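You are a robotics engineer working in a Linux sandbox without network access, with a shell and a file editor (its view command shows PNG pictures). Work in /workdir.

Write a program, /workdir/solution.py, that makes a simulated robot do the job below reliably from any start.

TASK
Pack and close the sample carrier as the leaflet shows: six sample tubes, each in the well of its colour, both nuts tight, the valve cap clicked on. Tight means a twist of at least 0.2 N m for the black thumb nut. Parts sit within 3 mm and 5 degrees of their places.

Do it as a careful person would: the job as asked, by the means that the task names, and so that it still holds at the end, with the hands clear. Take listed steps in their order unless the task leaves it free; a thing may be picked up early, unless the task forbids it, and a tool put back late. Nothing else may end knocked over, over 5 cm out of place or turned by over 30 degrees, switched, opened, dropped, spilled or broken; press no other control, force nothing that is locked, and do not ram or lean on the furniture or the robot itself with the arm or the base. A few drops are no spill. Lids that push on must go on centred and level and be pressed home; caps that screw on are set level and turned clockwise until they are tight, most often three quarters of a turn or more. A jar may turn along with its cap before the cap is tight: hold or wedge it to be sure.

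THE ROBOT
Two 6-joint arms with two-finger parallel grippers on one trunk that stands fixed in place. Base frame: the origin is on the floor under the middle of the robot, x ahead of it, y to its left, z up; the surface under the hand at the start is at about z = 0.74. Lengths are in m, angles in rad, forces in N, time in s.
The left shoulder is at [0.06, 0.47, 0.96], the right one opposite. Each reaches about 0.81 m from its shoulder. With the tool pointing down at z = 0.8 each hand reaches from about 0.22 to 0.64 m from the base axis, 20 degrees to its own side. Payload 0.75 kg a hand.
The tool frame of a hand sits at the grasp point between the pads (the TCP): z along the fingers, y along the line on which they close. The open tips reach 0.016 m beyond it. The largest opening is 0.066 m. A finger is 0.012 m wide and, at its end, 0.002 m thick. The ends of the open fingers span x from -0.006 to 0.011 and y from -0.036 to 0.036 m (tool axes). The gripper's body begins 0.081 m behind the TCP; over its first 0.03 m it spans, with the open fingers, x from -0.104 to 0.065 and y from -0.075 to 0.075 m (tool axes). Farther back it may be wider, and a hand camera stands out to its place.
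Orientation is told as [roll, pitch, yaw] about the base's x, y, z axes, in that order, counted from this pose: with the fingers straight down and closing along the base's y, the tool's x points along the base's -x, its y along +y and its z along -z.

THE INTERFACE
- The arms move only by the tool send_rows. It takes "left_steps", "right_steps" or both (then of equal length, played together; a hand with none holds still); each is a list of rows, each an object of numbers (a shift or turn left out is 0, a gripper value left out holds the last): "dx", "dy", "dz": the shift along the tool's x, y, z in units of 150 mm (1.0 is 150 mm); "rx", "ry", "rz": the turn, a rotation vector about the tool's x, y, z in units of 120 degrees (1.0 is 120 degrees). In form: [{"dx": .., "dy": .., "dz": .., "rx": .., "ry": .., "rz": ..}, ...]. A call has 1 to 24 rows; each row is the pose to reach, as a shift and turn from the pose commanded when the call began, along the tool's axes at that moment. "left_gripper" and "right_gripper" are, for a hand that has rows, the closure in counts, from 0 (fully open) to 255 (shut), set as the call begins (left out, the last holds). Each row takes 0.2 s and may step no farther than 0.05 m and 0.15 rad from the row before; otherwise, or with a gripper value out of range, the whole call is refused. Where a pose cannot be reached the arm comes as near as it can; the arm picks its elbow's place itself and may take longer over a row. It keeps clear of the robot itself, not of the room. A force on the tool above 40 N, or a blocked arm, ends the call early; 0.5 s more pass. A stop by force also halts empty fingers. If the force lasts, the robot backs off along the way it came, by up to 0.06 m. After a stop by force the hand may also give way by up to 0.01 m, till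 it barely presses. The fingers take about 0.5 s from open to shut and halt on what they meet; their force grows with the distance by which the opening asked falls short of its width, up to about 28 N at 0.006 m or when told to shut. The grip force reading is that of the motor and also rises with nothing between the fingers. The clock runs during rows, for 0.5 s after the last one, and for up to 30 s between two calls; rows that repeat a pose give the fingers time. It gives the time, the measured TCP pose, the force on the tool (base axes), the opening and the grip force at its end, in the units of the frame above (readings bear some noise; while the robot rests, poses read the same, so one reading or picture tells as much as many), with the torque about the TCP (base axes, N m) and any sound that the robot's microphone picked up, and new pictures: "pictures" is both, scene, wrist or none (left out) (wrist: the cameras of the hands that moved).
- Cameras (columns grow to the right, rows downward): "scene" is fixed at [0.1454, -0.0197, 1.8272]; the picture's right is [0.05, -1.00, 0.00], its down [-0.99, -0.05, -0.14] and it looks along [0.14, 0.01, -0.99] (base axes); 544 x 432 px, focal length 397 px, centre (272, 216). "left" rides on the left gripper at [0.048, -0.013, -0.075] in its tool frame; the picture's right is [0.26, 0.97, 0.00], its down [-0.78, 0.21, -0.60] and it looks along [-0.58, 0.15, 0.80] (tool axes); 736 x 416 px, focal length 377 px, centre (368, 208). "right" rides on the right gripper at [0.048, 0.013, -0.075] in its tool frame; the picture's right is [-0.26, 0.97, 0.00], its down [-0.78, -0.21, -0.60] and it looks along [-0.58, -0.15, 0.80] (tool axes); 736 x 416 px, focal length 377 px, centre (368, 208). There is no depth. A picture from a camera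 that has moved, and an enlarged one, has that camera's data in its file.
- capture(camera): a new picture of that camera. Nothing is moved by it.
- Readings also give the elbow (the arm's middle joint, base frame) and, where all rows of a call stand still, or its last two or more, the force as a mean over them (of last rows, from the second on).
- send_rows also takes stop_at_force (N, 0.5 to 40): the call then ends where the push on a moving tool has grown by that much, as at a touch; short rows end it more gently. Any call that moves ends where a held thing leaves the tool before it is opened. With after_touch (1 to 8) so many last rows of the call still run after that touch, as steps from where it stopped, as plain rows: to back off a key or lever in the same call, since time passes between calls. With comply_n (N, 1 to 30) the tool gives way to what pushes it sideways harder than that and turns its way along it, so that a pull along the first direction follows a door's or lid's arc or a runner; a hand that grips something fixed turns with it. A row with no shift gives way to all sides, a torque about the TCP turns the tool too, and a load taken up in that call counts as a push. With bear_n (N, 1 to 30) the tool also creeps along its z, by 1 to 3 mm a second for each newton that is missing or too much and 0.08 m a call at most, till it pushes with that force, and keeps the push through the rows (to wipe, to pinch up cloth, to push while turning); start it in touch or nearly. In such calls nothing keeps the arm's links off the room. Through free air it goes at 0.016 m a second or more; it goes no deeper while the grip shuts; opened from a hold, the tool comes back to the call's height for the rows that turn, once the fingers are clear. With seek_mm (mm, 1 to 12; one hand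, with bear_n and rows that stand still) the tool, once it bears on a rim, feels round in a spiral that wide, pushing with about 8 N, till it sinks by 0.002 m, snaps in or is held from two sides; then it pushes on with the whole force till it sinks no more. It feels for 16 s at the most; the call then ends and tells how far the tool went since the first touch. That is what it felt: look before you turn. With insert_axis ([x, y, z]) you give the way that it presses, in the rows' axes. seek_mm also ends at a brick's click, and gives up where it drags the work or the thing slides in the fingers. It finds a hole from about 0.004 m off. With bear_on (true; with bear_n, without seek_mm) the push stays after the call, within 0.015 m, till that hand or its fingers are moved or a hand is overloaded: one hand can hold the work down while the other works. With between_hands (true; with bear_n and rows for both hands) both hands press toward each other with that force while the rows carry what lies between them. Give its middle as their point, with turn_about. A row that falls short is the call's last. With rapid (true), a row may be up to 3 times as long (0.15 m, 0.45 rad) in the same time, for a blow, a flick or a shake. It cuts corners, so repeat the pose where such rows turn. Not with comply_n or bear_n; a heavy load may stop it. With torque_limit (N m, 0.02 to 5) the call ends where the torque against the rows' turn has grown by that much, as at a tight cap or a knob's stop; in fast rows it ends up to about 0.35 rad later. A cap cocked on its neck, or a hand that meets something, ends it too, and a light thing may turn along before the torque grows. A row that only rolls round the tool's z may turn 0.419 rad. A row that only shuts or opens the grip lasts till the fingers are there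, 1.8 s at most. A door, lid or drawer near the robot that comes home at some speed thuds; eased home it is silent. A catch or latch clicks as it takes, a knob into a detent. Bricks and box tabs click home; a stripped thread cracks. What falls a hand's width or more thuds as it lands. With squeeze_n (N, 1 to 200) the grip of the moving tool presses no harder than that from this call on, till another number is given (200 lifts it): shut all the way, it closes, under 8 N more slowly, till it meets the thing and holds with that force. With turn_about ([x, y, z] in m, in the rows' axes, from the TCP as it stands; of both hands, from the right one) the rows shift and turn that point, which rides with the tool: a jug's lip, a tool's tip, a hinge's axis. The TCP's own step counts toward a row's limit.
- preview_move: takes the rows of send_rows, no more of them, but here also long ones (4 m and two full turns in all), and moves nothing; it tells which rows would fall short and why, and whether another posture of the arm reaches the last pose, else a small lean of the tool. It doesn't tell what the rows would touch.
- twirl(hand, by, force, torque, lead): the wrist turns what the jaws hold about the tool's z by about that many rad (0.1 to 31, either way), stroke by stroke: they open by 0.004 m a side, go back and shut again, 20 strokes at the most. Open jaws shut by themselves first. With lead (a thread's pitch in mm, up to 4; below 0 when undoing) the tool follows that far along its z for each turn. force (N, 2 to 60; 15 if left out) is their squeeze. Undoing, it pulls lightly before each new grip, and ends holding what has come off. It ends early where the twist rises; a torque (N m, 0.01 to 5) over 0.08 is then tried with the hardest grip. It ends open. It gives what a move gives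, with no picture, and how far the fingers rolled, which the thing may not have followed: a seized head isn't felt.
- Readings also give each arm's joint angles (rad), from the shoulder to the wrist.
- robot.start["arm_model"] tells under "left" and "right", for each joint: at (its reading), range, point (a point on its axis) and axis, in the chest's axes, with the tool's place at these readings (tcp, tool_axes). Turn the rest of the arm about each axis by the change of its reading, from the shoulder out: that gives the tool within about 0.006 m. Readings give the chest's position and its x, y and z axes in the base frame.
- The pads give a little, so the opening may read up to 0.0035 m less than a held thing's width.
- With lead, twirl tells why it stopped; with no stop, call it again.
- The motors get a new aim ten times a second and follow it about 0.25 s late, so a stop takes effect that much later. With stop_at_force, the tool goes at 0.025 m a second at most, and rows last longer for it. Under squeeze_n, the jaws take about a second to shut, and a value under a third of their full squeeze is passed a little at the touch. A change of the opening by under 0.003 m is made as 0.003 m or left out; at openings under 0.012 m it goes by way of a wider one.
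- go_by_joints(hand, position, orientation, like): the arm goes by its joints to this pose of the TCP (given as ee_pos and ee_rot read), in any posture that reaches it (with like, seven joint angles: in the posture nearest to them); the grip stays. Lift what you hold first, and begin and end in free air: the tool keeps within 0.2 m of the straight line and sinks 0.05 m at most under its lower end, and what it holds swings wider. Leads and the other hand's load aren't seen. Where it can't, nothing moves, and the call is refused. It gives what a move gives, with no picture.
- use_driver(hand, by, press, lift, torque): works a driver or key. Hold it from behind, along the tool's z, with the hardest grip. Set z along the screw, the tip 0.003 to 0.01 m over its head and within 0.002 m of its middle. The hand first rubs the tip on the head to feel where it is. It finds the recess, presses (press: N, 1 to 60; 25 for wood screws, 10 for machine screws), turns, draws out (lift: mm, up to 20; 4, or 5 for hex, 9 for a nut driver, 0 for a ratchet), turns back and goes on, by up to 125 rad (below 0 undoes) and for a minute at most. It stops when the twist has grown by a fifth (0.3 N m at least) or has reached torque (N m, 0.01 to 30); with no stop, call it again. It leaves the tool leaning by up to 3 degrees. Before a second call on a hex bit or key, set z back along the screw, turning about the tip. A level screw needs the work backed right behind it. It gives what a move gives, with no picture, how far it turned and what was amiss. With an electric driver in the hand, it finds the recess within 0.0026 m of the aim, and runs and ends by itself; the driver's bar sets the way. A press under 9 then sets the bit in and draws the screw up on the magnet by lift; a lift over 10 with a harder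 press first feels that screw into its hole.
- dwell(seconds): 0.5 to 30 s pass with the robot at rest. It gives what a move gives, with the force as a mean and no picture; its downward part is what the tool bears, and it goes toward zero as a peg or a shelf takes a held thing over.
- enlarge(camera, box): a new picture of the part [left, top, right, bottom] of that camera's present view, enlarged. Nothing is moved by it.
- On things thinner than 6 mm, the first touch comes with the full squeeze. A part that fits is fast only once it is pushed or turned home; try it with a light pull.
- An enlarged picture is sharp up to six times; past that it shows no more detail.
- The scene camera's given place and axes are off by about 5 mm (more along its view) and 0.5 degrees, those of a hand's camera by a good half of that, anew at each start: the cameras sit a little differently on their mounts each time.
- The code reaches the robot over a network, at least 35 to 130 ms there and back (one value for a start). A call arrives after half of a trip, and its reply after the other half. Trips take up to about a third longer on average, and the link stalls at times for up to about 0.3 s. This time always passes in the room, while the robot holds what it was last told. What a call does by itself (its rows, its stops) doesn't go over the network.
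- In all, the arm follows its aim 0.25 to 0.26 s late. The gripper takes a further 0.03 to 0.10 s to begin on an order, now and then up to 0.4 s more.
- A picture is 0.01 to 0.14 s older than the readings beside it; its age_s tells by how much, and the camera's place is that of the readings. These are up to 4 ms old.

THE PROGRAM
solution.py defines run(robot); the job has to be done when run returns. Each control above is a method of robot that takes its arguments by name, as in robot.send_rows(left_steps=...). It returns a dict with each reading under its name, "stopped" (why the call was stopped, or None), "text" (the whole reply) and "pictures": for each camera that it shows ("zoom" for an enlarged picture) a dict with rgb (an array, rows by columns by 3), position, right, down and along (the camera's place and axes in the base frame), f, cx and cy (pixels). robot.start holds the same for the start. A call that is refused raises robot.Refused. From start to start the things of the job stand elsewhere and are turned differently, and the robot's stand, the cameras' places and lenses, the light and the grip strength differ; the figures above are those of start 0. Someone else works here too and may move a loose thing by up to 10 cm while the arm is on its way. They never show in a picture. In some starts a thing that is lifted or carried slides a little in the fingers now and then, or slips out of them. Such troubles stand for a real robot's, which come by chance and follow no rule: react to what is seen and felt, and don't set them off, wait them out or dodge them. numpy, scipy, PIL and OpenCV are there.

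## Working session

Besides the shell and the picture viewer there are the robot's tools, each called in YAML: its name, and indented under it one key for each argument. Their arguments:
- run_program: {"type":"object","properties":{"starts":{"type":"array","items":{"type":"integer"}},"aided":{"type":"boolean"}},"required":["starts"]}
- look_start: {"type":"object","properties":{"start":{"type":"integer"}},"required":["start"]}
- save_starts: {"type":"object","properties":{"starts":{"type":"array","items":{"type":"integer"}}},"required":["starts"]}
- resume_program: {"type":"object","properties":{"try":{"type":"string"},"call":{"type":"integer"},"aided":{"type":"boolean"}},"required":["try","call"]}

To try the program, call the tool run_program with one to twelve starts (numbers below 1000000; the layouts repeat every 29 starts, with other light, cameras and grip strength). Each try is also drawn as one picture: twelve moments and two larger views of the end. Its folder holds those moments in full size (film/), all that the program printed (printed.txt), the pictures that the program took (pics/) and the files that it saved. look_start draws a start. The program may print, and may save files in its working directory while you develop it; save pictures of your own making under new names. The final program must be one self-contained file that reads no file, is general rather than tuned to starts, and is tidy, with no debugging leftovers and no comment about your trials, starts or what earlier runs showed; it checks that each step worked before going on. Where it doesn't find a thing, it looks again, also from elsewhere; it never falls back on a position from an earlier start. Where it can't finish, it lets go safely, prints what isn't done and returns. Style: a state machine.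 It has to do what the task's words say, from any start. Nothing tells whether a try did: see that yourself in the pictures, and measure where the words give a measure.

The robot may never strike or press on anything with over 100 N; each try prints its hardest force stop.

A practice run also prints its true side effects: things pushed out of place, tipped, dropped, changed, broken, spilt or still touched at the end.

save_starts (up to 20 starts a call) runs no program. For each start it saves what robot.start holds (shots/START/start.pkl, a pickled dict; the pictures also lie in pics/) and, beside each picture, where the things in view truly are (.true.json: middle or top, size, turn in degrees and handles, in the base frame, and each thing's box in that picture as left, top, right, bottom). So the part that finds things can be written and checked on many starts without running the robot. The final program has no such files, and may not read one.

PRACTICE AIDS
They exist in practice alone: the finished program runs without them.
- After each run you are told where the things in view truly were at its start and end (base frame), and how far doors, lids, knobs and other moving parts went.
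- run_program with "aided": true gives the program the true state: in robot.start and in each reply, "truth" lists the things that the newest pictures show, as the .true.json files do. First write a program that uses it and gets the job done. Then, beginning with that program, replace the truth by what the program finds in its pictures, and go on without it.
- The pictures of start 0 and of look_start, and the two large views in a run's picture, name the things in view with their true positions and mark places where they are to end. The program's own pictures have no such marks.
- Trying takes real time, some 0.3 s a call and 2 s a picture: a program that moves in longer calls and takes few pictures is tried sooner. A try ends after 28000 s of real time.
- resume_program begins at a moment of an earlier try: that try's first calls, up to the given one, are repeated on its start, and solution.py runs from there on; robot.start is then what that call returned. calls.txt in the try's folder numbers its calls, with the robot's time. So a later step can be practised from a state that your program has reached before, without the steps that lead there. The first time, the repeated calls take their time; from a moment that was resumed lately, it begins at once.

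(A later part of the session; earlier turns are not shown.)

```bash
cd /workdir; ls; wc -l src/*.py exp/*.py; cat mk.sh; cat src/a_head.py src/b_arm.py
```

```text
__pycache__
exp
lay.py
mk.sh
mont.py
pics
reach.py
runs
sheet.py
shots
solution.py
src
src_c4
start0
truth.json
v
   128 src/a_head.py
   241 src/b_arm.py
   253 src/c_vision.py
   282 src/d_parts.py
   110 src/e_eyes.py
   198 src/f_plan.py
   391 src/g_hand.py
   186 src/h_find.py
   369 src/i_job.py
    12 exp/a10.py
    12 exp/a11.py
    13 exp/a12.py
    17 exp/a2.py
    35 exp/a3.py
    34 exp/a4.py
    28 exp/a5.py
    31 exp/a6.py
    30 exp/a7.py
     9 exp/a8.py
     9 exp/a9.py
    17 exp/d0.py
    21 exp/d1.py
     9 exp/d2.py
    27 exp/d3.py
   106 exp/dev.py
    46 exp/dev2.py
    23 exp/e1.py
     9 exp/e10.py
    22 exp/e11.py
    28 exp/e12.py
    54 exp/e13.py
    69 exp/e14.py
    78 exp/e15.py
    76 exp/e16.py
    81 exp/e17.py
    94 exp/e18.py
    77 exp/e19.py
    29 exp/e2.py
    26 exp/e20.py
    25 exp/e21.py
    35 exp/e3.py
    33 exp/e4.py
    18 exp/e5.py
    15 exp/e6.py
    32 exp/e7.py
    24 exp/e8.py
    14 exp/e9.py
    75 exp/lib0.py
    35 exp/p1.py
    23 exp/p2.py
     6 exp/p3.py
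    12 exp/plot.py
     8 exp/q1.py
     7 exp/q2.py
    24 exp/show.py
    30 exp/t1.py
     9 exp/t2.py
    43 exp/t3.py
    15 exp/t4.py
    21 exp/t5.py
    59 exp/vis0.py
  3843 total
# sh mk.sh [resume-run]  : development build
cat src/[a-i]_*.py exp/dev2.py > solution.py
[ -n "$1" ] && sed -i "s/^RESUME=None/RESUME='$1'/" solution.py
python3 -m py_compile solution.py
"""Packs and closes the sample carrier with two soft six-joint arms."""
from collections import Counter
from dataclasses import dataclass, field
from enum import Enum, auto

import cv2
import numpy as np
from scipy.optimize import linear_sum_assignment
from scipy.spatial.transform import Rotation

MM = 0.001
DEG = np.pi / 180
TABLE = 0.74
X, Y, Z = np.eye(3)


class Setback(Exception):
    """A step did not work, but may be tried again."""


class Stopped(Setback):
    """The robot ended a move early."""


class GiveUp(Exception):
    """The job cannot be finished."""


# ---------------------------------------------------------------- rigid motions (4 x 4 matrices)

def shift(x=0.0, y=0.0, z=0.0):
    pose = np.eye(4)
    pose[:3, 3] = x, y, z
    return pose


def turn(vector):
    pose = np.eye(4)
    pose[:3, :3] = cv2.Rodrigues(np.asarray(vector, float))[0]
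    return pose


def twist(six):
    return shift(*six[:3]) @ turn(six[3:])


def untwist(pose):
    return np.r_[pose[:3, 3], Rotation.from_matrix(pose[:3, :3]).as_rotvec()]


def inv(pose):
    back = np.eye(4)
    back[:3, :3] = pose[:3, :3].T
    back[:3, 3] = -pose[:3, 3] @ pose[:3, :3]
    return back


def carry(pose, points):
    return np.asarray(points) @ pose[:3, :3].T + pose[:3, 3]


def blend(first, second, share):
    return first @ twist(share * untwist(inv(first) @ second))


def upright(place, yaw=0.0):
    return shift(*place) @ turn(Z * yaw)


def yaw_of(pose):
    return np.arctan2(pose[1, 0], pose[0, 0])


def wrapped(angle, period=2 * np.pi):
    return (angle + period / 2) % period - period / 2


def spun(pose, angle, centre=None):
    """The pose turned about an upright axis through the centre, or through its own origin."""
    centre = pose[:3, 3] if centre is None else centre
    return upright(centre, angle) @ shift(*-centre) @ pose


def tilt_of(pose):
    return np.arccos(np.clip(pose[2, 2], -1, 1))


def lies(pose):
    return pose[2, 2] < 0.5


def bearing(vector):
    return np.arctan2(vector[1], vector[0])


def levelled(pose):
    """The nearest pose in which a thing stands or lies on a level top."""
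    if lies(pose):
        return upright(pose[:3, 3], bearing(pose[:3, 2])) @ turn(Y * np.pi / 2)
    return upright(pose[:3, 3], yaw_of(pose))


def pointing(heading, lean=0.0):
    """Tool with its fingers down, leaning toward the heading; the camera is then underneath."""
    return turn(Z * heading) @ turn(Y * (np.pi - lean))


def by_score(entry):
    return entry[0]


def unit(vectors):
    return vectors / (np.linalg.norm(vectors, axis=-1, keepdims=True) + 1e-12)


def spokes(angles):
    angles = np.asarray(angles, float)
    return np.stack([np.cos(angles), np.sin(angles), np.zeros_like(angles)], -1)


def flat(vector):
    return float(np.hypot(vector[0], vector[1]))


def around(place, radius, below=0.0, above=0.0):
    ring = np.asarray(place) + radius * spokes(np.arange(8) * np.pi / 4)
    return np.r_[ring - Z * below, ring + Z * above]


# ---------------------------------------------------------------- the arms

ELBOW = np.array([0.05955, 0.0, 0.3])
UPPER_ARM, ELBOW_OFFSET = np.linalg.norm(ELBOW), np.arctan2(ELBOW[0], ELBOW[2])
FOREARM, HAND = 0.3, 0.1997
JOINT_LOW = np.array([-2.2, -1.7, 0.62, -1.5, 0.22, -2.9])
JOINT_HIGH = np.array([2.2, 1.15, 2.7, 1.5, 2.1, 2.9])
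SHAKE_LOOSE = np.array([0.004, 0, 0, 0.008, 0.006, 0.012])
FULL_GAP = 0.066
DOWN = turn(Y * np.pi)
ERROR_SIZES = np.r_[[1.2 * DEG] * 3, [3 * DEG] * 3, [4 * MM] * 3, [0.4 * DEG] * 3, [4 * MM] * 3, [0.3 * DEG] * 3]


def links(q):
    upper = turn(Z * q[0]) @ turn(Y * q[1])
    fore = upper @ shift(*ELBOW) @ turn(Y * q[2])
    wrist = fore @ shift(z=FOREARM) @ turn(Z * q[3])
    return upper, fore, wrist, wrist @ turn(Y * q[4]) @ turn(Z * q[5]) @ shift(z=HAND)


def forward(q):
    return links(q)[3]


def inverse(pose):
    wrist = pose[:3, 3] - HAND * pose[:3, 2]
    bend = np.arccos(np.clip((wrist @ wrist - UPPER_ARM ** 2 - FOREARM ** 2) / (2 * UPPER_ARM * FOREARM), -1, 1))
    slope = np.arctan2(flat(wrist), wrist[2]) - np.arctan2(FOREARM * np.sin(bend), UPPER_ARM + FOREARM * np.cos(bend))
    swing = np.arctan2(wrist[1], wrist[0])
    rest = (turn(Y * -(slope + bend)) @ turn(Z * -swing) @ pose)[:3, :3]
    return np.array([swing, slope - ELBOW_OFFSET, bend + ELBOW_OFFSET, np.arctan2(rest[1, 2], rest[0, 2]),
                     np.arccos(np.clip(rest[2, 2], -1, 1)), np.arctan2(rest[2, 1], -rest[2, 0])])


def joint_axes(q):
    upper, fore, wrist, tool = links(q)
    axes = np.array([Z, upper[:3, 1], upper[:3, 1], fore[:3, 2], wrist[:3, 1], tool[:3, 2]])
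    return axes, np.array([0 * Z, 0 * Z, fore[:3, 3]] + [wrist[:3, 3]] * 3), tool


def sag_and_friction(q, load):
    """How far each soft joint hangs past its aim, and how far it trails it while it moves."""
    axes, pivots, tool = joint_axes(q)
    masses = [(0.8, 0.7 * pivots[2], 2), (0.55, pivots[2] + 0.14 * axes[3], 3), (0.15, pivots[3], 3),
              (0.75, carry(tool, [-0.015, 0, -0.11]), 6), (load, tool[:3, 3], 6)]
    torque = np.zeros(6)
    for mass, centre, borne_by in masses:
        arm = centre - pivots[:borne_by]
        torque[:borne_by] += 9.81 * mass * (arm[:, 0] * axes[:borne_by, 1] - arm[:, 1] * axes[:borne_by, 0])
    friction = np.array([6.0, 1.6, 4.5, 2.5, 3.0, 6.0]) + np.array([0, 1.55, 1.55, 0, 0, 0]) * abs(torque)
    return torque * [0, 2.9, 3.0, 8, 8, 0] / 1000, friction / 1000


class Arm:
    """One arm. Poses are true ones: the errors of its readings are learnt from pictures."""

    def __init__(self, link, side):
        self.link, self.side = link, side
        self.sign = 1 if side == 'left' else -1
        self.shoulder = np.array([0.06, 0.47 * self.sign, 0.96])
        self.errors = np.zeros(18)
        self.ordered = None
        self.way = np.zeros(6)
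        self.trim = np.zeros(6)
        self.load = 0.0
        self.astray = False
        self.goal = self.pose
        self.told_lens = inv(self.pose) @ camera_pose(link.reply['pictures'][side])

    @property
    def q(self):
        """Joint readings, sharpened with the finer reading of the tool's place."""
        reply = self.link.reply
        q = np.array(reply[self.side + '_joint angles'])[[0, 1, 3, 4, 5, 6]] * np.where([1, 0, 0, 1, 0, 1], -self.sign, 1)
        axes, pivots, tool = joint_axes(q)
        lever = np.cross(axes, tool[:3, 3] - pivots)
        miss = reply[self.side + '_ee_pos'] - self.shoulder - tool[:3, 3]
        return q + np.linalg.solve(lever @ lever.T + 0.04 * np.eye(6), lever @ miss)

    @property
    def pose(self):
        return self.tool_at(self.q)

    @property
    def gap(self):
        return self.link.reply[self.side + '_finger_gap']

    def mount(self, errors):
        return shift(*self.shoulder) @ twist(errors[6:12])

    def tool_at(self, q, errors=None):
        errors = self.errors if errors is None else errors
        return self.mount(errors) @ forward(q + errors[:6])

    def lens(self, errors=None):
        """The hand camera in the tool's frame."""
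        return self.told_lens @ twist((self.errors if errors is None else errors)[12:])

    def camera(self, q, errors=None):
        return self.tool_at(q, errors) @ self.lens(errors)

    def joints(self, pose):
        return inverse(inv(self.mount(self.errors)) @ pose) - self.errors[:6]

    def margin(self, pose):
        """How far the pose is inside the joints' useful range (rad); below zero it is out of reach."""
        q = self.joints(pose)
        return float(np.minimum(q - JOINT_LOW, JOINT_HIGH - q).min())

    def link_blocks(self):
        """Points round the upper arm and round the forearm."""
        joints = joint_axes(self.q + self.errors[:6])[1][1:4] + self.shoulder
        ball = 0.042 * np.r_[spokes(np.arange(6) * 60 * DEG), [Z, -Z]]
        return [np.r_[first + ball, second + ball] for first, second in zip(joints, joints[1:])]

    def heading_to(self, place):
        return bearing(place - self.shoulder)

    def as_read(self, q):
        return shift(*self.shoulder) @ forward(q)

    def jump(self, pose):
        """Goes through free air to a pose, which also tells anew what the motors are aiming at."""
        q = self.joints(pose)
        aim = self.as_read(q - sag_and_friction(q, self.load)[0])
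        self.link.call('go_by_joints', hand=self.side, position=aim[:3, 3].tolist(),
                       orientation=Rotation.from_matrix((aim @ inv(DOWN))[:3, :3]).as_euler('xyz').tolist())
        self.ordered, self.goal, self.way, self.trim, self.astray = aim, pose, np.zeros(6), np.zeros(6), False

    def back_off(self, rise):
        """Rises from wherever the arm was stopped, and takes up its aim anew."""
        up = self.pose[2, :3] * rise / 0.15
        self.link.call('send_rows', **{self.side + '_steps': [dict(zip(('dx', 'dy', 'dz'), (up * share).tolist()))
                                                              for share in (0.25, 0.5, 0.75, 1, 1)]})
        self.jump(self.pose)

    def send(self, aims, gap=None, **options):
        """Plays poses (as the readings would give them) as rows, with the fingers going to that gap."""
        if gap is not None:
            options[self.side + '_gripper'] = int(round(255 * np.clip(1 - gap / FULL_GAP, 0, 1)))
        rows, last = [], self.ordered
        for aim in aims:
            step = untwist(inv(last) @ aim)
            count = int(max(np.linalg.norm(step[:3]) / 0.048, np.linalg.norm(step[3:]) / 0.145)) + 1
            rows += [blend(last, aim, (i + 1) / count) for i in range(count)]
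            last = aim
        while rows:
            steps = [untwist(inv(self.ordered) @ row) / np.repeat([0.15, 120 * DEG], 3) for row in rows[:24]]
            count = next((i for i, step in enumerate(steps) if np.linalg.norm(step[3:]) > 1), len(steps))
            options[self.side + '_steps'] = [dict(zip(('dx', 'dy', 'dz', 'rx', 'ry', 'rz'), step.tolist()))
                                             for step in steps[:count]]
            reply = self.link.call('send_rows', **options)
            self.ordered, rows = rows[count - 1], rows[count:]
            if reply['stopped']:
                self.astray = True
                raise Stopped(reply['stopped'])

    def aims_for(self, path):
        """Leads each joint along a list of joint angles by its sag and its friction."""
        aims, last = [], self.joints(self.goal)
        for q in path:
            self.way = np.clip(self.way + (q - last) / 0.0015, -1, 1)
            sag, friction = sag_and_friction(q, self.load)
            aims.append(self.as_read(q - sag + self.way * friction + self.trim))
            last = q
        self.goal = self.tool_at(last)
        return aims

    def straight(self, last, poses, pace):
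        """Joint angles along straight lines through the poses, pace metres apart, the last ones twice."""
        path = []
        for pose in poses:
            step = untwist(inv(last) @ pose)
            count = int(max(np.linalg.norm(step[:3]) / pace, np.linalg.norm(step[3:]) / 0.12)) + 1
            path += [self.joints(blend(last, pose, (i + 1) / count)) for i in range(count)]
            last = pose
        return path + path[-1:]

    def line(self, *poses, pace=0.02):
        self.send(self.aims_for(self.straight(self.goal, poses, pace)))

    def swing(self, pose, pace=0.035):
        """A long move, eased at both ends: straight if the arm can do that, else by the joints."""
        first, last = self.joints(self.goal), self.joints(pose)
        count = int(1.2 * max(np.linalg.norm(pose[:3, 3] - self.goal[:3, 3]) / pace, abs(last - first).max() / 0.13)) + 2
        shares = np.linspace(0, 1, count + 1)[1:]
        shares -= 0.08 * np.sin(2 * np.pi * shares)
        by_joints = (last - first) @ [1, 0, 0, 0, 0, -1]
        spin = by_joints + wrapped(yaw_of(pose @ inv(self.goal)) - by_joints)
        unspun = spun(pose, -spin)
        poses = [spun(blend(self.goal, unspun, share), share * spin) for share in shares]
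        path = np.array([self.joints(step) for step in poses])
        if min(map(self.margin, poses)) < -0.08 or abs(np.diff([first, *path], axis=0)).max() > 0.3:
            path = first + shares[:, None] * (last - first)
        self.trim = np.zeros(6)
        self.send(self.aims_for([*path, last]))
        if np.linalg.norm(self.miss(0 * Z)) > 0.035:
            self.astray = True
            raise Stopped(f'the {self.side} arm did not get where it was sent')

    def miss(self, point):
        """How far a point that rides with the tool is from where it was sent."""
        return carry(self.pose, point) - carry(self.goal, point)

    def settle(self, pose, points, tolerance, rise=0.008):
        """Comes down to the pose until the points that ride with the tool are that near their places.

        The joints stick, so each try starts afresh from a little way off in all of them.
        """
        for attempt in range(6):
            away = self.joints(shift(z=rise) @ pose) + SHAKE_LOOSE
            self.send(self.aims_for([away] * 2 + self.straight(self.tool_at(away), [pose], 0.004)))
            miss = max(flat(self.miss(point)) for point in points)
            if miss < tolerance * (1 + attempt / 4):
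                break
            self.trim += (0.9 if attempt == 0 else 0.5) * np.clip(self.joints(pose) - self.q, -0.015, 0.015)
        say('settle', attempt, miss * 1000)  # dev

    def grip(self, gap, rows=4, **options):
        self.send([self.ordered] * rows, gap, **options)
        return self.gap


class Link:
    """The calls to the robot, and its latest readings."""

    def __init__(self, robot):
        self.robot, self.reply, self.clicks = robot, robot.start, 0

    def call(self, name, **arguments):
        try:
            reply = getattr(self.robot, name)(**arguments)
        except self.robot.Refused as refusal:
            raise Setback(f'{name} was refused: {refusal}')
        if 'left_ee_pos' in reply:
            self.reply = reply
            self.clicks += any(sound in reply['text'] for sound in ('snap', 'click'))
        spy(name, reply)  # dev
        return reply
```

```bash
cd /workdir; cat src/c_vision.py src/d_parts.py
```

```text
# ---------------------------------------------------------------- pictures and outlines

def camera_pose(picture):
    pose = shift(*picture['position'])
    pose[:3, :3] = Rotation.from_matrix(np.c_[picture['right'], picture['down'], picture['along']]).as_matrix()
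    return pose


class View:
    """A picture with the pose of its camera."""

    def __init__(self, picture, pose=None, gain=1.0):
        self.rgb = np.float32(gain) * picture['rgb']
        self.size = np.array(self.rgb.shape[1::-1])
        self.f = picture['f']
        self.centre = np.array([picture['cx'], picture['cy']]) - 0.5
        self.pose = camera_pose(picture) if pose is None else pose
        self.hidden = np.zeros(self.rgb.shape[:2], np.float32)
        self.cues = {}
        self.tints = None

    @property
    def eye(self):
        return self.pose[:3, 3]

    def pixels(self, points):
        local = carry(inv(self.pose), points)
        return self.centre + self.f * local[..., :2] / np.maximum(local[..., 2:], 1e-3)

    def on_plane(self, pixels, height):
        pixels = np.asarray(pixels, float)
        rays = np.insert((pixels - self.centre) / self.f, 2, 1, -1) @ self.pose[:3, :3].T
        return self.eye + rays * (height - self.eye[2]) / rays[..., 2:]

    def scale(self, point):
        """Pixels to a metre at that point."""
        return self.f / max(carry(inv(self.pose), point)[2], 0.02)

    def shows(self, pixels):
        inside = ((pixels > 3) & (pixels < self.size - 4)).all(-1)
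        return inside & (sample(self.hidden, pixels) == 0)

    def hide(self, points):
        """Marks what lies behind the convex hull of the points."""
        local = carry(inv(self.pose), points)
        front, back = local[local[:, 2] > 0.004], local[local[:, 2] <= 0.004]
        cuts = front[:, None] + (back - front[:, None]) * ((front[:, None, 2:] - 0.004) / (front[:, None, 2:] - back[:, 2:]))
        local = np.r_[front, cuts.reshape(-1, 3)]
        if len(local):
            hull = cv2.convexHull(np.int32(self.centre + self.f * local[:, :2] / local[:, 2:]))
            cv2.fillConvexPoly(self.hidden, hull, 1.0)
            cv2.polylines(self.hidden, [hull], True, 1.0, 5)

    def cue(self, name):
        """The picture as one number a pixel, high where the named quality is."""
        if name not in self.cues:
            self.cues[name] = cv2.GaussianBlur(cue_of(self.rgb, name), (0, 0), 0.7)
        return self.cues[name]


def sample(image, pixels):
    pixels = np.asarray(pixels, np.float32)
    if not pixels.size:
        return np.zeros(pixels.shape[:-1] + image.shape[2:], np.float32)
    grid = pixels.reshape(-1, pixels.shape[-2] if pixels.ndim > 2 else 1, 2)
    values = cv2.remap(image, grid, None, cv2.INTER_LINEAR, borderMode=cv2.BORDER_REPLICATE)
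    return values.reshape(pixels.shape[:-1] + image.shape[2:])


MIXES = dict(red=(1, -1, 0), orange=(0.8, 0, -1), yellow=(0.3, 0.5, -1), green=(-1.2, 1.2, 0), blue=(-1, 0, 1),
             white=(-0.3, 0, 1.3), dark=(-0.3, -0.4, -0.3))


def cue_of(rgb, name):
    if name == 'any':
        return rgb
    return rgb.max(-1) if name == 'bright' else rgb @ np.float32(MIXES[name])


@dataclass
class Edges:
    """Points on a thing's outline, with the way it runs there, its outer side and what marks the inner one."""
    points: np.ndarray
    along: np.ndarray
    outward: np.ndarray
    cues: np.ndarray

    def __getitem__(self, keep):
        return Edges(self.points[keep], self.along[keep], self.outward[keep], self.cues[keep])


def joined(parts):
    return Edges(*(np.concatenate([getattr(part, name) for part in parts])
                   for name in ('points', 'along', 'outward', 'cues')))


def circle(centre, radius, cue, side=1):
    count = int(np.clip(radius / (0.4 * MM), 16, 90))
    rays = spokes(np.arange(count) * 2 * np.pi / count)
    return Edges(centre + radius * rays, np.cross(Z, rays), side * rays, np.full(count, cue, object))


def band(eye, radius, low, high, cue, closed='', at=0 * Z):
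    """The outline of a cylinder's wall, and of its 'top' and 'bottom' where these look the same."""
    eye, parts = eye - at, []
    for end, height, way in (('top', high, 1), ('bottom', low, -1)):
        rim = circle(at + Z * height, radius, cue)
        facing = rim.outward @ eye > radius
        if end in closed and way * (eye[2] - height) > 0:
            parts.append(rim[~facing])
        else:
            rim.outward[:] = way * Z
            parts.append(rim[facing])
    if flat(eye) > 1.3 * radius:
        count = int(np.clip((high - low) / (1.2 * MM), 3, 24))
        rays = np.repeat(spokes(np.arctan2(eye[1], eye[0]) + np.arccos(radius / flat(eye)) * np.array([1, -1])), count, 0)
        heights = np.tile(np.linspace(low, high, count + 2)[1:-1], 2)
        parts.append(Edges(at + radius * rays + heights[:, None] * Z, Z + 0 * rays, rays, np.full(2 * count, cue, object)))
    return joined(parts)


def rounded(discs, height, cue):
    """The outline of a belt round discs (x, y, radius), which are listed anticlockwise."""
    discs, parts = np.array(discs), []
    runs = np.roll(discs, -1, 0) - discs
    normals = np.arctan2(runs[:, 1], runs[:, 0]) - np.arccos(-runs[:, 2] / np.hypot(runs[:, 0], runs[:, 1]))
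    for disc, run, before, after in zip(discs, runs, np.roll(normals, 1), normals):
        arc = (after - before) % (2 * np.pi)
        bend, straight = int(arc * disc[2] / (2.5 * MM)), int(flat(run) / (4 * MM))
        rays = spokes(np.r_[before + arc * np.arange(bend) / bend, [after] * straight])
        moved = disc + np.r_[[0] * bend, np.arange(straight) / straight][:, None] * run
        points = np.c_[moved[:, :2], [height] * len(rays)] + moved[:, 2:] * rays
        parts.append(Edges(points, np.cross(Z, rays), rays, np.full(len(rays), cue, object)))
    return joined(parts)


def crosses(points, eye, posts):
    """Whether the line from each point to the eye goes through one of the posts (x, y, radius, low, high)."""
    rays, blocked = eye - points, np.zeros(len(points), bool)
    rise = np.where(abs(rays[:, 2]) < 1e-9, 1e-9, rays[:, 2])
    for x, y, radius, low, high in posts:
        ends = np.sort([(low - points[:, 2]) / rise, (high - points[:, 2]) / rise], 0)
        first, last = np.maximum(ends[0], 0), np.minimum(ends[1], 1)
        apart = points[:, :2] - [x, y]
        nearest = np.clip(-(apart * rays[:, :2]).sum(1) / (np.square(rays[:, :2]).sum(1) + 1e-12), first, last)
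        blocked |= (first < last) & (np.linalg.norm(apart + nearest[:, None] * rays[:, :2], axis=1) < radius)
    return blocked


def in_sight(eye, parts, posts):
    edges = joined(parts)
    return edges[~crosses(edges.points, eye, posts)]


def traced(view, shape, pose):
    """The shape's edges that the view can show, with their pixels and outward normals."""
    edges = shape(carry(inv(pose), view.eye))
    pixels = view.pixels(carry(pose, edges.points))
    along = unit(view.pixels(carry(pose, edges.points + 1e-4 * edges.along)) - pixels)
    normals = along[:, ::-1] * [1, -1]
    outward = view.pixels(carry(pose, edges.points + 1e-4 * edges.outward)) - pixels
    normals *= np.where((normals * outward).sum(1) < 0, -1, 1)[:, None]
    keep = view.shows(pixels)
    return edges[keep], pixels[keep], normals[keep]


def steps_across(view, cues, pixels, normals, width=1.0):
    """How much each edge's cue falls from its inner to its outer side at the pixels (edges x trials x 2)."""
    falls = np.zeros(pixels.shape[:2], np.float32)
    for name in set(cues):
        mine = cues == name
        image, across = view.cue(name), width * normals[mine, None]
        fall = sample(image, pixels[mine] - across) - sample(image, pixels[mine] + across)
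        falls[mine] = fall if fall.ndim == 2 else np.linalg.norm(fall, axis=-1) / 1.7
    return falls


def match(view, shape, pose, reach):
    """Seeks each edge of the shape across its run, within reach metres."""
    edges, pixels, normals = traced(view, shape, pose)
    span = max(reach * view.scale(pose[:3, 3]), 2.0)
    offsets = np.linspace(-span, span, 2 * int(span * 1.5) + 1)
    trials = pixels[:, None] + normals[:, None] * offsets[:, None]
    falls = steps_across(view, edges.cues, trials, normals) * view.shows(trials)
    inner = falls[:, 1:-1]
    peaks = np.where((inner >= falls[:, :-2]) & (inner >= falls[:, 2:]), np.maximum(inner, 0), 0)
    best = (np.sqrt(peaks) * np.exp(-0.7 * (offsets[1:-1] / span) ** 2)).argmax(1) + 1
    rows = np.arange(len(best))
    before, top, after = falls[rows, best - 1], falls[rows, best], falls[rows, best + 1]
    found = offsets[best] + (offsets[1] - offsets[0]) * np.clip((before - after) / (2 * (before - 2 * top + after) - 1e-6), -1, 1)
    weights = np.clip((peaks[rows, best - 1] - 5) / 15, 0, 1)
    return edges.points, pixels + normals * found[:, None], normals, weights, span


@dataclass
class Fit:
    pose: np.ndarray
    information: np.ndarray
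    support: float
    count: int


def refine(views, shape, guess, slack, reaches=(2, 1.2, 0.7, 0.5), start=None):
    """The pose near the guess that lays the shape's edges on those in the views.

    slack: how far the guess may be off along and about the shape's own axes; reaches are in mm.
    """
    pose, prior = guess if start is None else start, 1 / np.square(slack)
    for reach in reaches:
        matches = [(view, *match(view, shape, pose, reach * MM)) for view in views]
        for _ in range(3):
            information, pull = np.zeros((6, 6)), -prior * untwist(inv(guess) @ pose)
            agreeing = total = 0
            for view, points, targets, normals, weights, span in matches:
                seen = inv(view.pose) @ pose
                local = carry(seen, points)
                slope = local[:, :2] / local[:, 2:]
                miss = ((targets - view.centre - view.f * slope) * normals).sum(1)
                push = np.c_[normals, -(normals * slope).sum(1)] * view.f / local[:, 2:] @ seen[:3, :3]
                lever = np.c_[push, np.cross(points, push)]
                trust = weights / (1 + (miss / max(0.5, span / 4)) ** 2)
                information += lever.T @ (lever * trust[:, None])
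                pull += lever.T @ (trust * miss)
                agreeing += (weights * (abs(miss) < max(1.0, 0.25 * MM * view.scale(pose[:3, 3])))).sum()
                total += len(points)
            pose = pose @ twist(np.linalg.solve(information + np.diag(prior), pull))
    return Fit(pose, information, agreeing / max(total, 1), total)


def slide(view, shape, pose, window, grain):
    """The best sideways shift of the shape in the picture, within window metres, and its score."""
    edges, pixels, normals = traced(view, shape, pose)
    if len(pixels) < 10:
        return 0.0, pose
    scale = view.scale(pose[:3, 3])
    stride = max(grain * scale, 1.0)
    ticks = np.arange(-int(window * scale / stride), int(window * scale / stride) + 1) * stride
    shifts = np.stack(np.meshgrid(ticks, ticks), -1).reshape(-1, 2)
    few = slice(None, None, len(pixels) // 150 + 1)
    falls = steps_across(view, edges.cues[few], pixels[few, None] + shifts, normals[few], stride)
    scores = np.clip(falls, -10, 40).mean(0)
    before = unit(carry(inv(view.pose), pose[:3, 3]))
    after = unit(before / before[2] + np.append(shifts[scores.argmax()], 0) / view.f)
    return float(scores.max()), view.pose @ turn(np.cross(before, after)) @ inv(view.pose) @ pose



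def sought(view, shape, pose, middle, window):
    """The pose shifted level, by up to window metres, to where the view shows the shape best."""
    place = carry(pose, middle)
    moved = carry(slide(view, shape, pose, window, 0.7 * MM)[1], middle)
    return shift(*view.on_plane(view.pixels(moved), place[2]) - place) @ pose

# ---------------------------------------------------------------- the parts (origins under their middles)

PLATE_TOP, BLOCK_TOP, WELL_FLOOR, STUD_TOP = 0.015, 0.033, 0.017, 0.038
WELLS = 0.035 * spokes((30 + 60 * np.arange(6)) * DEG)
STUDS = np.array([[0.095, 0, 0], [-0.095, 0, 0]])
COLOURS = ('red', 'yellow', 'green', 'blue', 'white', 'orange')


def post(radius, low, high, at=0 * Z):
    return at[0], at[1], radius, low, high


def cores(posts):
    """The posts a little shrunk, so that they do not hide their own edges."""
    return [(x, y, radius - 0.5 * MM, low + 0.4 * MM, high - 0.6 * MM) for x, y, radius, low, high in posts]


def slab(length, width, height, radius):
    """Posts that fill a rounded box."""
    xs, ys = (np.linspace(radius - size / 2, size / 2 - radius, int(size / radius)) for size in (length, width))
    return [(x, y, radius, 0, height) for x in xs for y in ys]


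def corners(length, width, radius):
    return [(x * (length / 2 - radius), y * (width / 2 - radius), radius) for x, y in ((1, 1), (-1, 1), (-1, -1), (1, -1))]


def well_rings(eye):
    return joined([circle(well + Z * 0.0334, radius, 'bright', side) for well in WELLS
                   for radius, side in ((0.0170, 1), (0.0151, -1))])


PLATE, RACK = corners(0.228, 0.136, 0.03), corners(0.18, 0.1, 0.008)
BASE_POSTS = [post(0.052, 0, BLOCK_TOP)] + [post(0.003, 0, STUD_TOP, stud) for stud in STUDS]


def plate_shape(eye):
    return rounded(PLATE, PLATE_TOP, 'any')


def base_shape(eye):
    studs = [band(eye, 0.0029, PLATE_TOP, 0.0374, 'any', 'top', stud) for stud in STUDS]
    return in_sight(eye, [well_rings(eye), plate_shape(eye), *studs,
                          band(eye, 0.0519, PLATE_TOP, BLOCK_TOP, 'dark', 'top')], cores(BASE_POSTS))


GASKET_WALL = 0.0563
GASKET_POSTS = [post(0.005, 0, 0.006, GASKET_WALL * ray) for ray in spokes(np.arange(48) * 7.5 * DEG)]


def gasket_shape(eye):
    inner = circle(Z * 0.0055, 0.0526, 'green', -1)
    inner.points[inner.outward @ eye > -0.0526, 2] = 0.0005
    return joined([band(eye, 0.0598, 0.0005, 0.0055, 'green', 'top bottom'), inner])


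def seated_gasket_shape(eye):
    return in_sight(eye, [band(eye, 0.0598, 0.0005, 0.0055, 'green', 'top bottom')], [post(0.051, -0.01, 0.008)])


TUBE_POSTS = [post(0.0137, 0, 0.043), post(0.0114, 0.043, 0.062)]


def tube_shape(cue):
    def shape(eye):
        return in_sight(eye, [band(eye, 0.01135, 0.0508, 0.0615, cue, 'top'), band(eye, 0.0137, 0.0173, 0.0413, cue)],
                        cores([post(0.0137, 0, 0.0413), post(0.01135, 0.0508, 0.062)]))
    return shape


def desiccant_shape(eye):
    return in_sight(eye, [band(eye, 0.0105, 0.0002, 0.0099, 'any'), band(eye, 0.0105, 0.0099, 0.0738, 'any'),
                          band(eye, 0.0105, 0.0738, 0.0836, 'any'), circle(Z * 0.084, 0.010, 'any')],
                    cores([post(0.0105, 0, 0.084)]))


KEEPER_POSTS = [post(0.047, 0, 0.003), post(0.016, 0.003, 0.019)]


def keeper_shape(eye):
    return in_sight(eye, [circle(Z * 0.003, 0.0471, 'any'), circle(Z * 0.019, 0.0158, 'any'),
                          circle(Z * 0.019, 0.0114, 'dark')], cores(KEEPER_POSTS[1:]))


FLANGE_TOP, BELL_SEAT = 0.008, 0.021
FLANGE = [(0.095, 0, 0.0139), (0, 0, 0.064), (-0.095, 0, 0.0139), (0, 0, 0.064)]
KNOB_POSTS = [post(0.013, 0.086, 0.111), post(0.005, 0.111, 0.121)]
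BELL_POSTS = [post(0.057, 0, 0.086), *KNOB_POSTS] + [post(0.064 - 0.05 * share, 0, FLANGE_TOP, stud * share)
                                                     for stud in STUDS for share in (0, 0.4, 0.7, 1)]


def flange_shape(eye):
    outline = rounded(FLANGE, FLANGE_TOP, 'any')
    holes = [circle(stud + Z * FLANGE_TOP, 0.0033, 'dark') for stud in STUDS]
    return in_sight(eye, [outline, *holes, circle(Z * FLANGE_TOP, 0.053, 'bright', -1)], cores(KNOB_POSTS))


def bell_shape(eye):
    return joined([flange_shape(eye), in_sight(eye, [
        circle(Z * 0.0864, 0.057, 'any'), band(eye, 0.0128, 0.0864, 0.1105, 'any', 'top'),
        band(eye, 0.0049, 0.111, 0.1205, 'any', 'top')], cores(KNOB_POSTS))])


def knob_shape(eye):
    return in_sight(eye, [band(eye, 0.0128, 0.0864, 0.1095, 'any'), circle(Z * 0.111, 0.0117, 'any'),
                          band(eye, 0.0049, 0.111, 0.120, 'any'), circle(Z * 0.121, 0.004, 'any')], cores(KNOB_POSTS))


def carrier_shape(eye):
    """The base's plate with the bell's flange on it."""
    flange = flange_shape(eye - Z * BELL_SEAT)
    flange.points += Z * BELL_SEAT
    return in_sight(eye, [plate_shape(eye), flange], [post(0.057, 0.03, 0.107)])


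def stud_shape(eye):
    return joined([band(eye, 0.0029, 0.0, 0.0084, 'any', 'top'), circle(Z * 0.009, 0.0023, 'any')])


def nut_shape(eye):
    return joined([band(eye, 0.0129, 0.0054, 0.0137, 'dark', 'top'), circle(Z * 0.014, 0.0033, 'dark')])


def cap_shape(eye):
    return band(eye, 0.00847, 0.0, 0.0143, 'red', 'top bottom')


def holder_shape(eye):
    return rounded(RACK, 0.018, 'any')


@dataclass(eq=False)
class Part:
    """A thing on the table.

    width: across the place that is gripped; tips: how high on it the fingertips come;
    seat and entry: the height of its foot on the base when it is home, and when it first meets its rim;
    play: how far off its axis may be as it enters; station: its place on the base;
    proud: how far a nut has still to be screwed down; missed_at: where a close look did not show it.
    """
    name: str
    shape: object
    posts: list
    width: float = 0.0
    tips: float = 0.0
    seat: float = 0.0
    entry: float = 0.0
    play: float = 0.6 * MM
    mass: float = 0.02
    pose: np.ndarray = None
    station: np.ndarray = field(default_factory=lambda: np.zeros(3))
    packed: bool = False
    handled: bool = False
    proud: float = 0.0
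    missed_at: list = field(default_factory=list)

    @property
    def height(self):
        return max(high for *_, high in self.posts)

    @property
    def radius(self):
        return max(np.hypot(x, y) + radius for x, y, radius, *_ in self.posts)

    @property
    def place(self):
        return self.pose[:3, 3]

    @property
    def middle(self):
        return carry(self.pose, Z * self.height / 2)

    def home(self, base):
        return base @ shift(*self.station + Z * (self.seat + self.proud))

    def release(self, base):
        """Where it is let go: the gasket has to fall the last bit, as no finger fits between it and the block."""
        return base @ shift(z=BLOCK_TOP) if self.name == 'gasket' else self.home(base)

    def bounds(self, pose, spare):
        return carry(pose, around(0 * Z, self.radius + spare, spare, self.height + spare))

    def hulls(self, pose, spare=1.5 * MM):
        """Convex sets of points that together hold the part."""
        return [carry(pose, around([x, y, low], 1.08 * radius + spare, spare, high - low + spare))
                for x, y, radius, low, high in self.posts]

    def posts_at(self, pose):
        if lies(pose):
            axis = carry(pose, np.linspace(0.004, self.height - 0.004, 7)[:, None] * Z)
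            return np.array([post(self.radius, TABLE, z + self.radius, (x, y)) for x, y, z in axis])
        posts = np.array(self.posts)
        feet = carry(pose, np.c_[posts[:, :2], posts[:, 3]])
        return np.c_[feet[:, :2], posts[:, 2], feet[:, 2], feet[:, 2] + posts[:, 4] - posts[:, 3]]


def all_parts():
    """The parts of the job in the leaflet's order, then the things that are only in the way."""
    return [Part('gasket', gasket_shape, GASKET_POSTS, 0.007, 0.002, PLATE_TOP, BLOCK_TOP),
            *[Part(f'{colour} tube', tube_shape('any' if colour == 'white' else colour), TUBE_POSTS, 0.023, 0.0495,
                   WELL_FLOOR, BLOCK_TOP, 0.9 * MM) for colour in COLOURS],
            Part('desiccant', desiccant_shape, [post(0.0105, 0, 0.084)], 0.021, 0.068, WELL_FLOOR, BLOCK_TOP),
            Part('keeper', keeper_shape, KEEPER_POSTS, 0.032, 0.006, WELL_FLOOR + 0.062, WELL_FLOOR + 0.084),
            Part('bell', bell_shape, BELL_POSTS, 0.026, 0.090, BELL_SEAT, STUD_TOP, 0.5 * MM, 0.25),
            *[Part(name, nut_shape, [post(0.013, 0, 0.014)], 0.026, 0.005, BELL_SEAT + FLANGE_TOP, STUD_TOP, 0.5 * MM)
              for name in ('first nut', 'second nut')],
            Part('valve cap', cap_shape, [post(0.0085, 0, 0.016)], 0.017, 0.004, BELL_SEAT + 0.111, BELL_SEAT + 0.121),
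            Part('base', base_shape, BASE_POSTS + slab(0.232, 0.14, PLATE_TOP, 0.025)),
            Part('holder', holder_shape, slab(0.186, 0.106, 0.018, 0.02)),
            Part('purple tube', tube_shape('any'), TUBE_POSTS),
            Part('gasket rest', None, [post(0.075, 0, 0.01)])]


class Bench(dict):
    """All things by their names."""

    def __init__(self):
        super().__init__((part.name, part) for part in all_parts())
        self.base = self['base']
        self.nuts = self['first nut'], self['second nut']
        self.leaflet = None

    @property
    def packed(self):
        return [part for part in self.values() if part.packed]

    @property
    def unpacked(self):
        return [part for part in self.values() if part.seat and not part.packed]

    def posts(self, *without):
        return np.concatenate([part.posts_at(part.pose) for part in self.values()
                               if part.pose is not None and part not in without])

    def set_base(self, pose):
        self.base.pose = upright([*pose[:2, 3], TABLE], yaw_of(pose))
        for part in self.packed:
            part.pose = part.home(self.base.pose)

    def shape_among_packed(self, part):
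        """The part's shape at its home, less what the block and the other packed parts hide of it."""
        home = part.home(np.eye(4))
        posts = np.concatenate([BASE_POSTS[:1]] + [other.posts_at(other.home(np.eye(4))) for other in self.packed
                                                   if other is not part and other.name not in ('gasket', 'bell')])
        posts = cores(posts - [*home[:2, 3], 0, home[2, 3], home[2, 3]])
        return lambda eye: in_sight(eye, [part.shape(eye)], posts)


# ---------------------------------------------------------------- the hand's own bulk (tool frame)

TIP = 0.016


def hand_blocks(gap):
    """Convex blocks, each as two rectangles (z, x from, x to, y from, y to)."""
    finger = [(TIP, -0.006, 0.007, 0, 0.002), (-0.032, -0.021, 0.021, 0.002, 0.022),
              (-0.05, -0.027, 0.027, 0.003, 0.027), (-0.072, -0.022, 0.022, 0.003, 0.027)]
    blocks = [((-0.071, -0.022, 0.022, -0.078, 0.078), (-0.098, -0.024, 0.033, -0.078, 0.078)),
              ((-0.098, -0.036, 0.026, -0.03, 0.03), (-0.21, -0.04, 0.04, -0.04, 0.04)),
              ((-0.067, 0.04, 0.066, -0.024, 0.024), (-0.092, 0.04, 0.066, -0.024, 0.024)),
              ((-0.093, -0.112, -0.08, -0.025, 0.025), (-0.137, -0.122, -0.036, -0.025, 0.025))]
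    for side in (1, -1):
        levels = [(z, x0, x1, side * (gap / 2 + y0), side * (gap / 2 + y1)) for z, x0, x1, y0, y1 in finger]
        blocks += zip(levels, levels[1:])
    return np.array([[[(x, y, z) for x in (x0, x1) for y in (y0, y1)] for z, x0, x1, y0, y1 in block]
                     for block in blocks]).reshape(-1, 8, 3)


def hand_points(gap):
    """Points along the edges of those blocks."""
    pairs = [(i, i | bit) for i in range(8) for bit in (1, 2, 4) if not i & bit]
    return np.concatenate([np.linspace(block[i], block[j], int(np.linalg.norm(block[i] - block[j]) / 0.012) + 2)
                           for block in hand_blocks(gap) for i, j in pairs])


def clearance(points, posts):
    """The least distance from the points to the posts."""
    aside = np.hypot(points[:, :1] - posts[:, 0], points[:, 1:2] - posts[:, 1]) - posts[:, 2]
    above = points[:, 2:] - posts[:, 4]
    return float(np.where((aside > 0) & (above > 0), np.hypot(aside, above), np.maximum(aside, above)).min())
```

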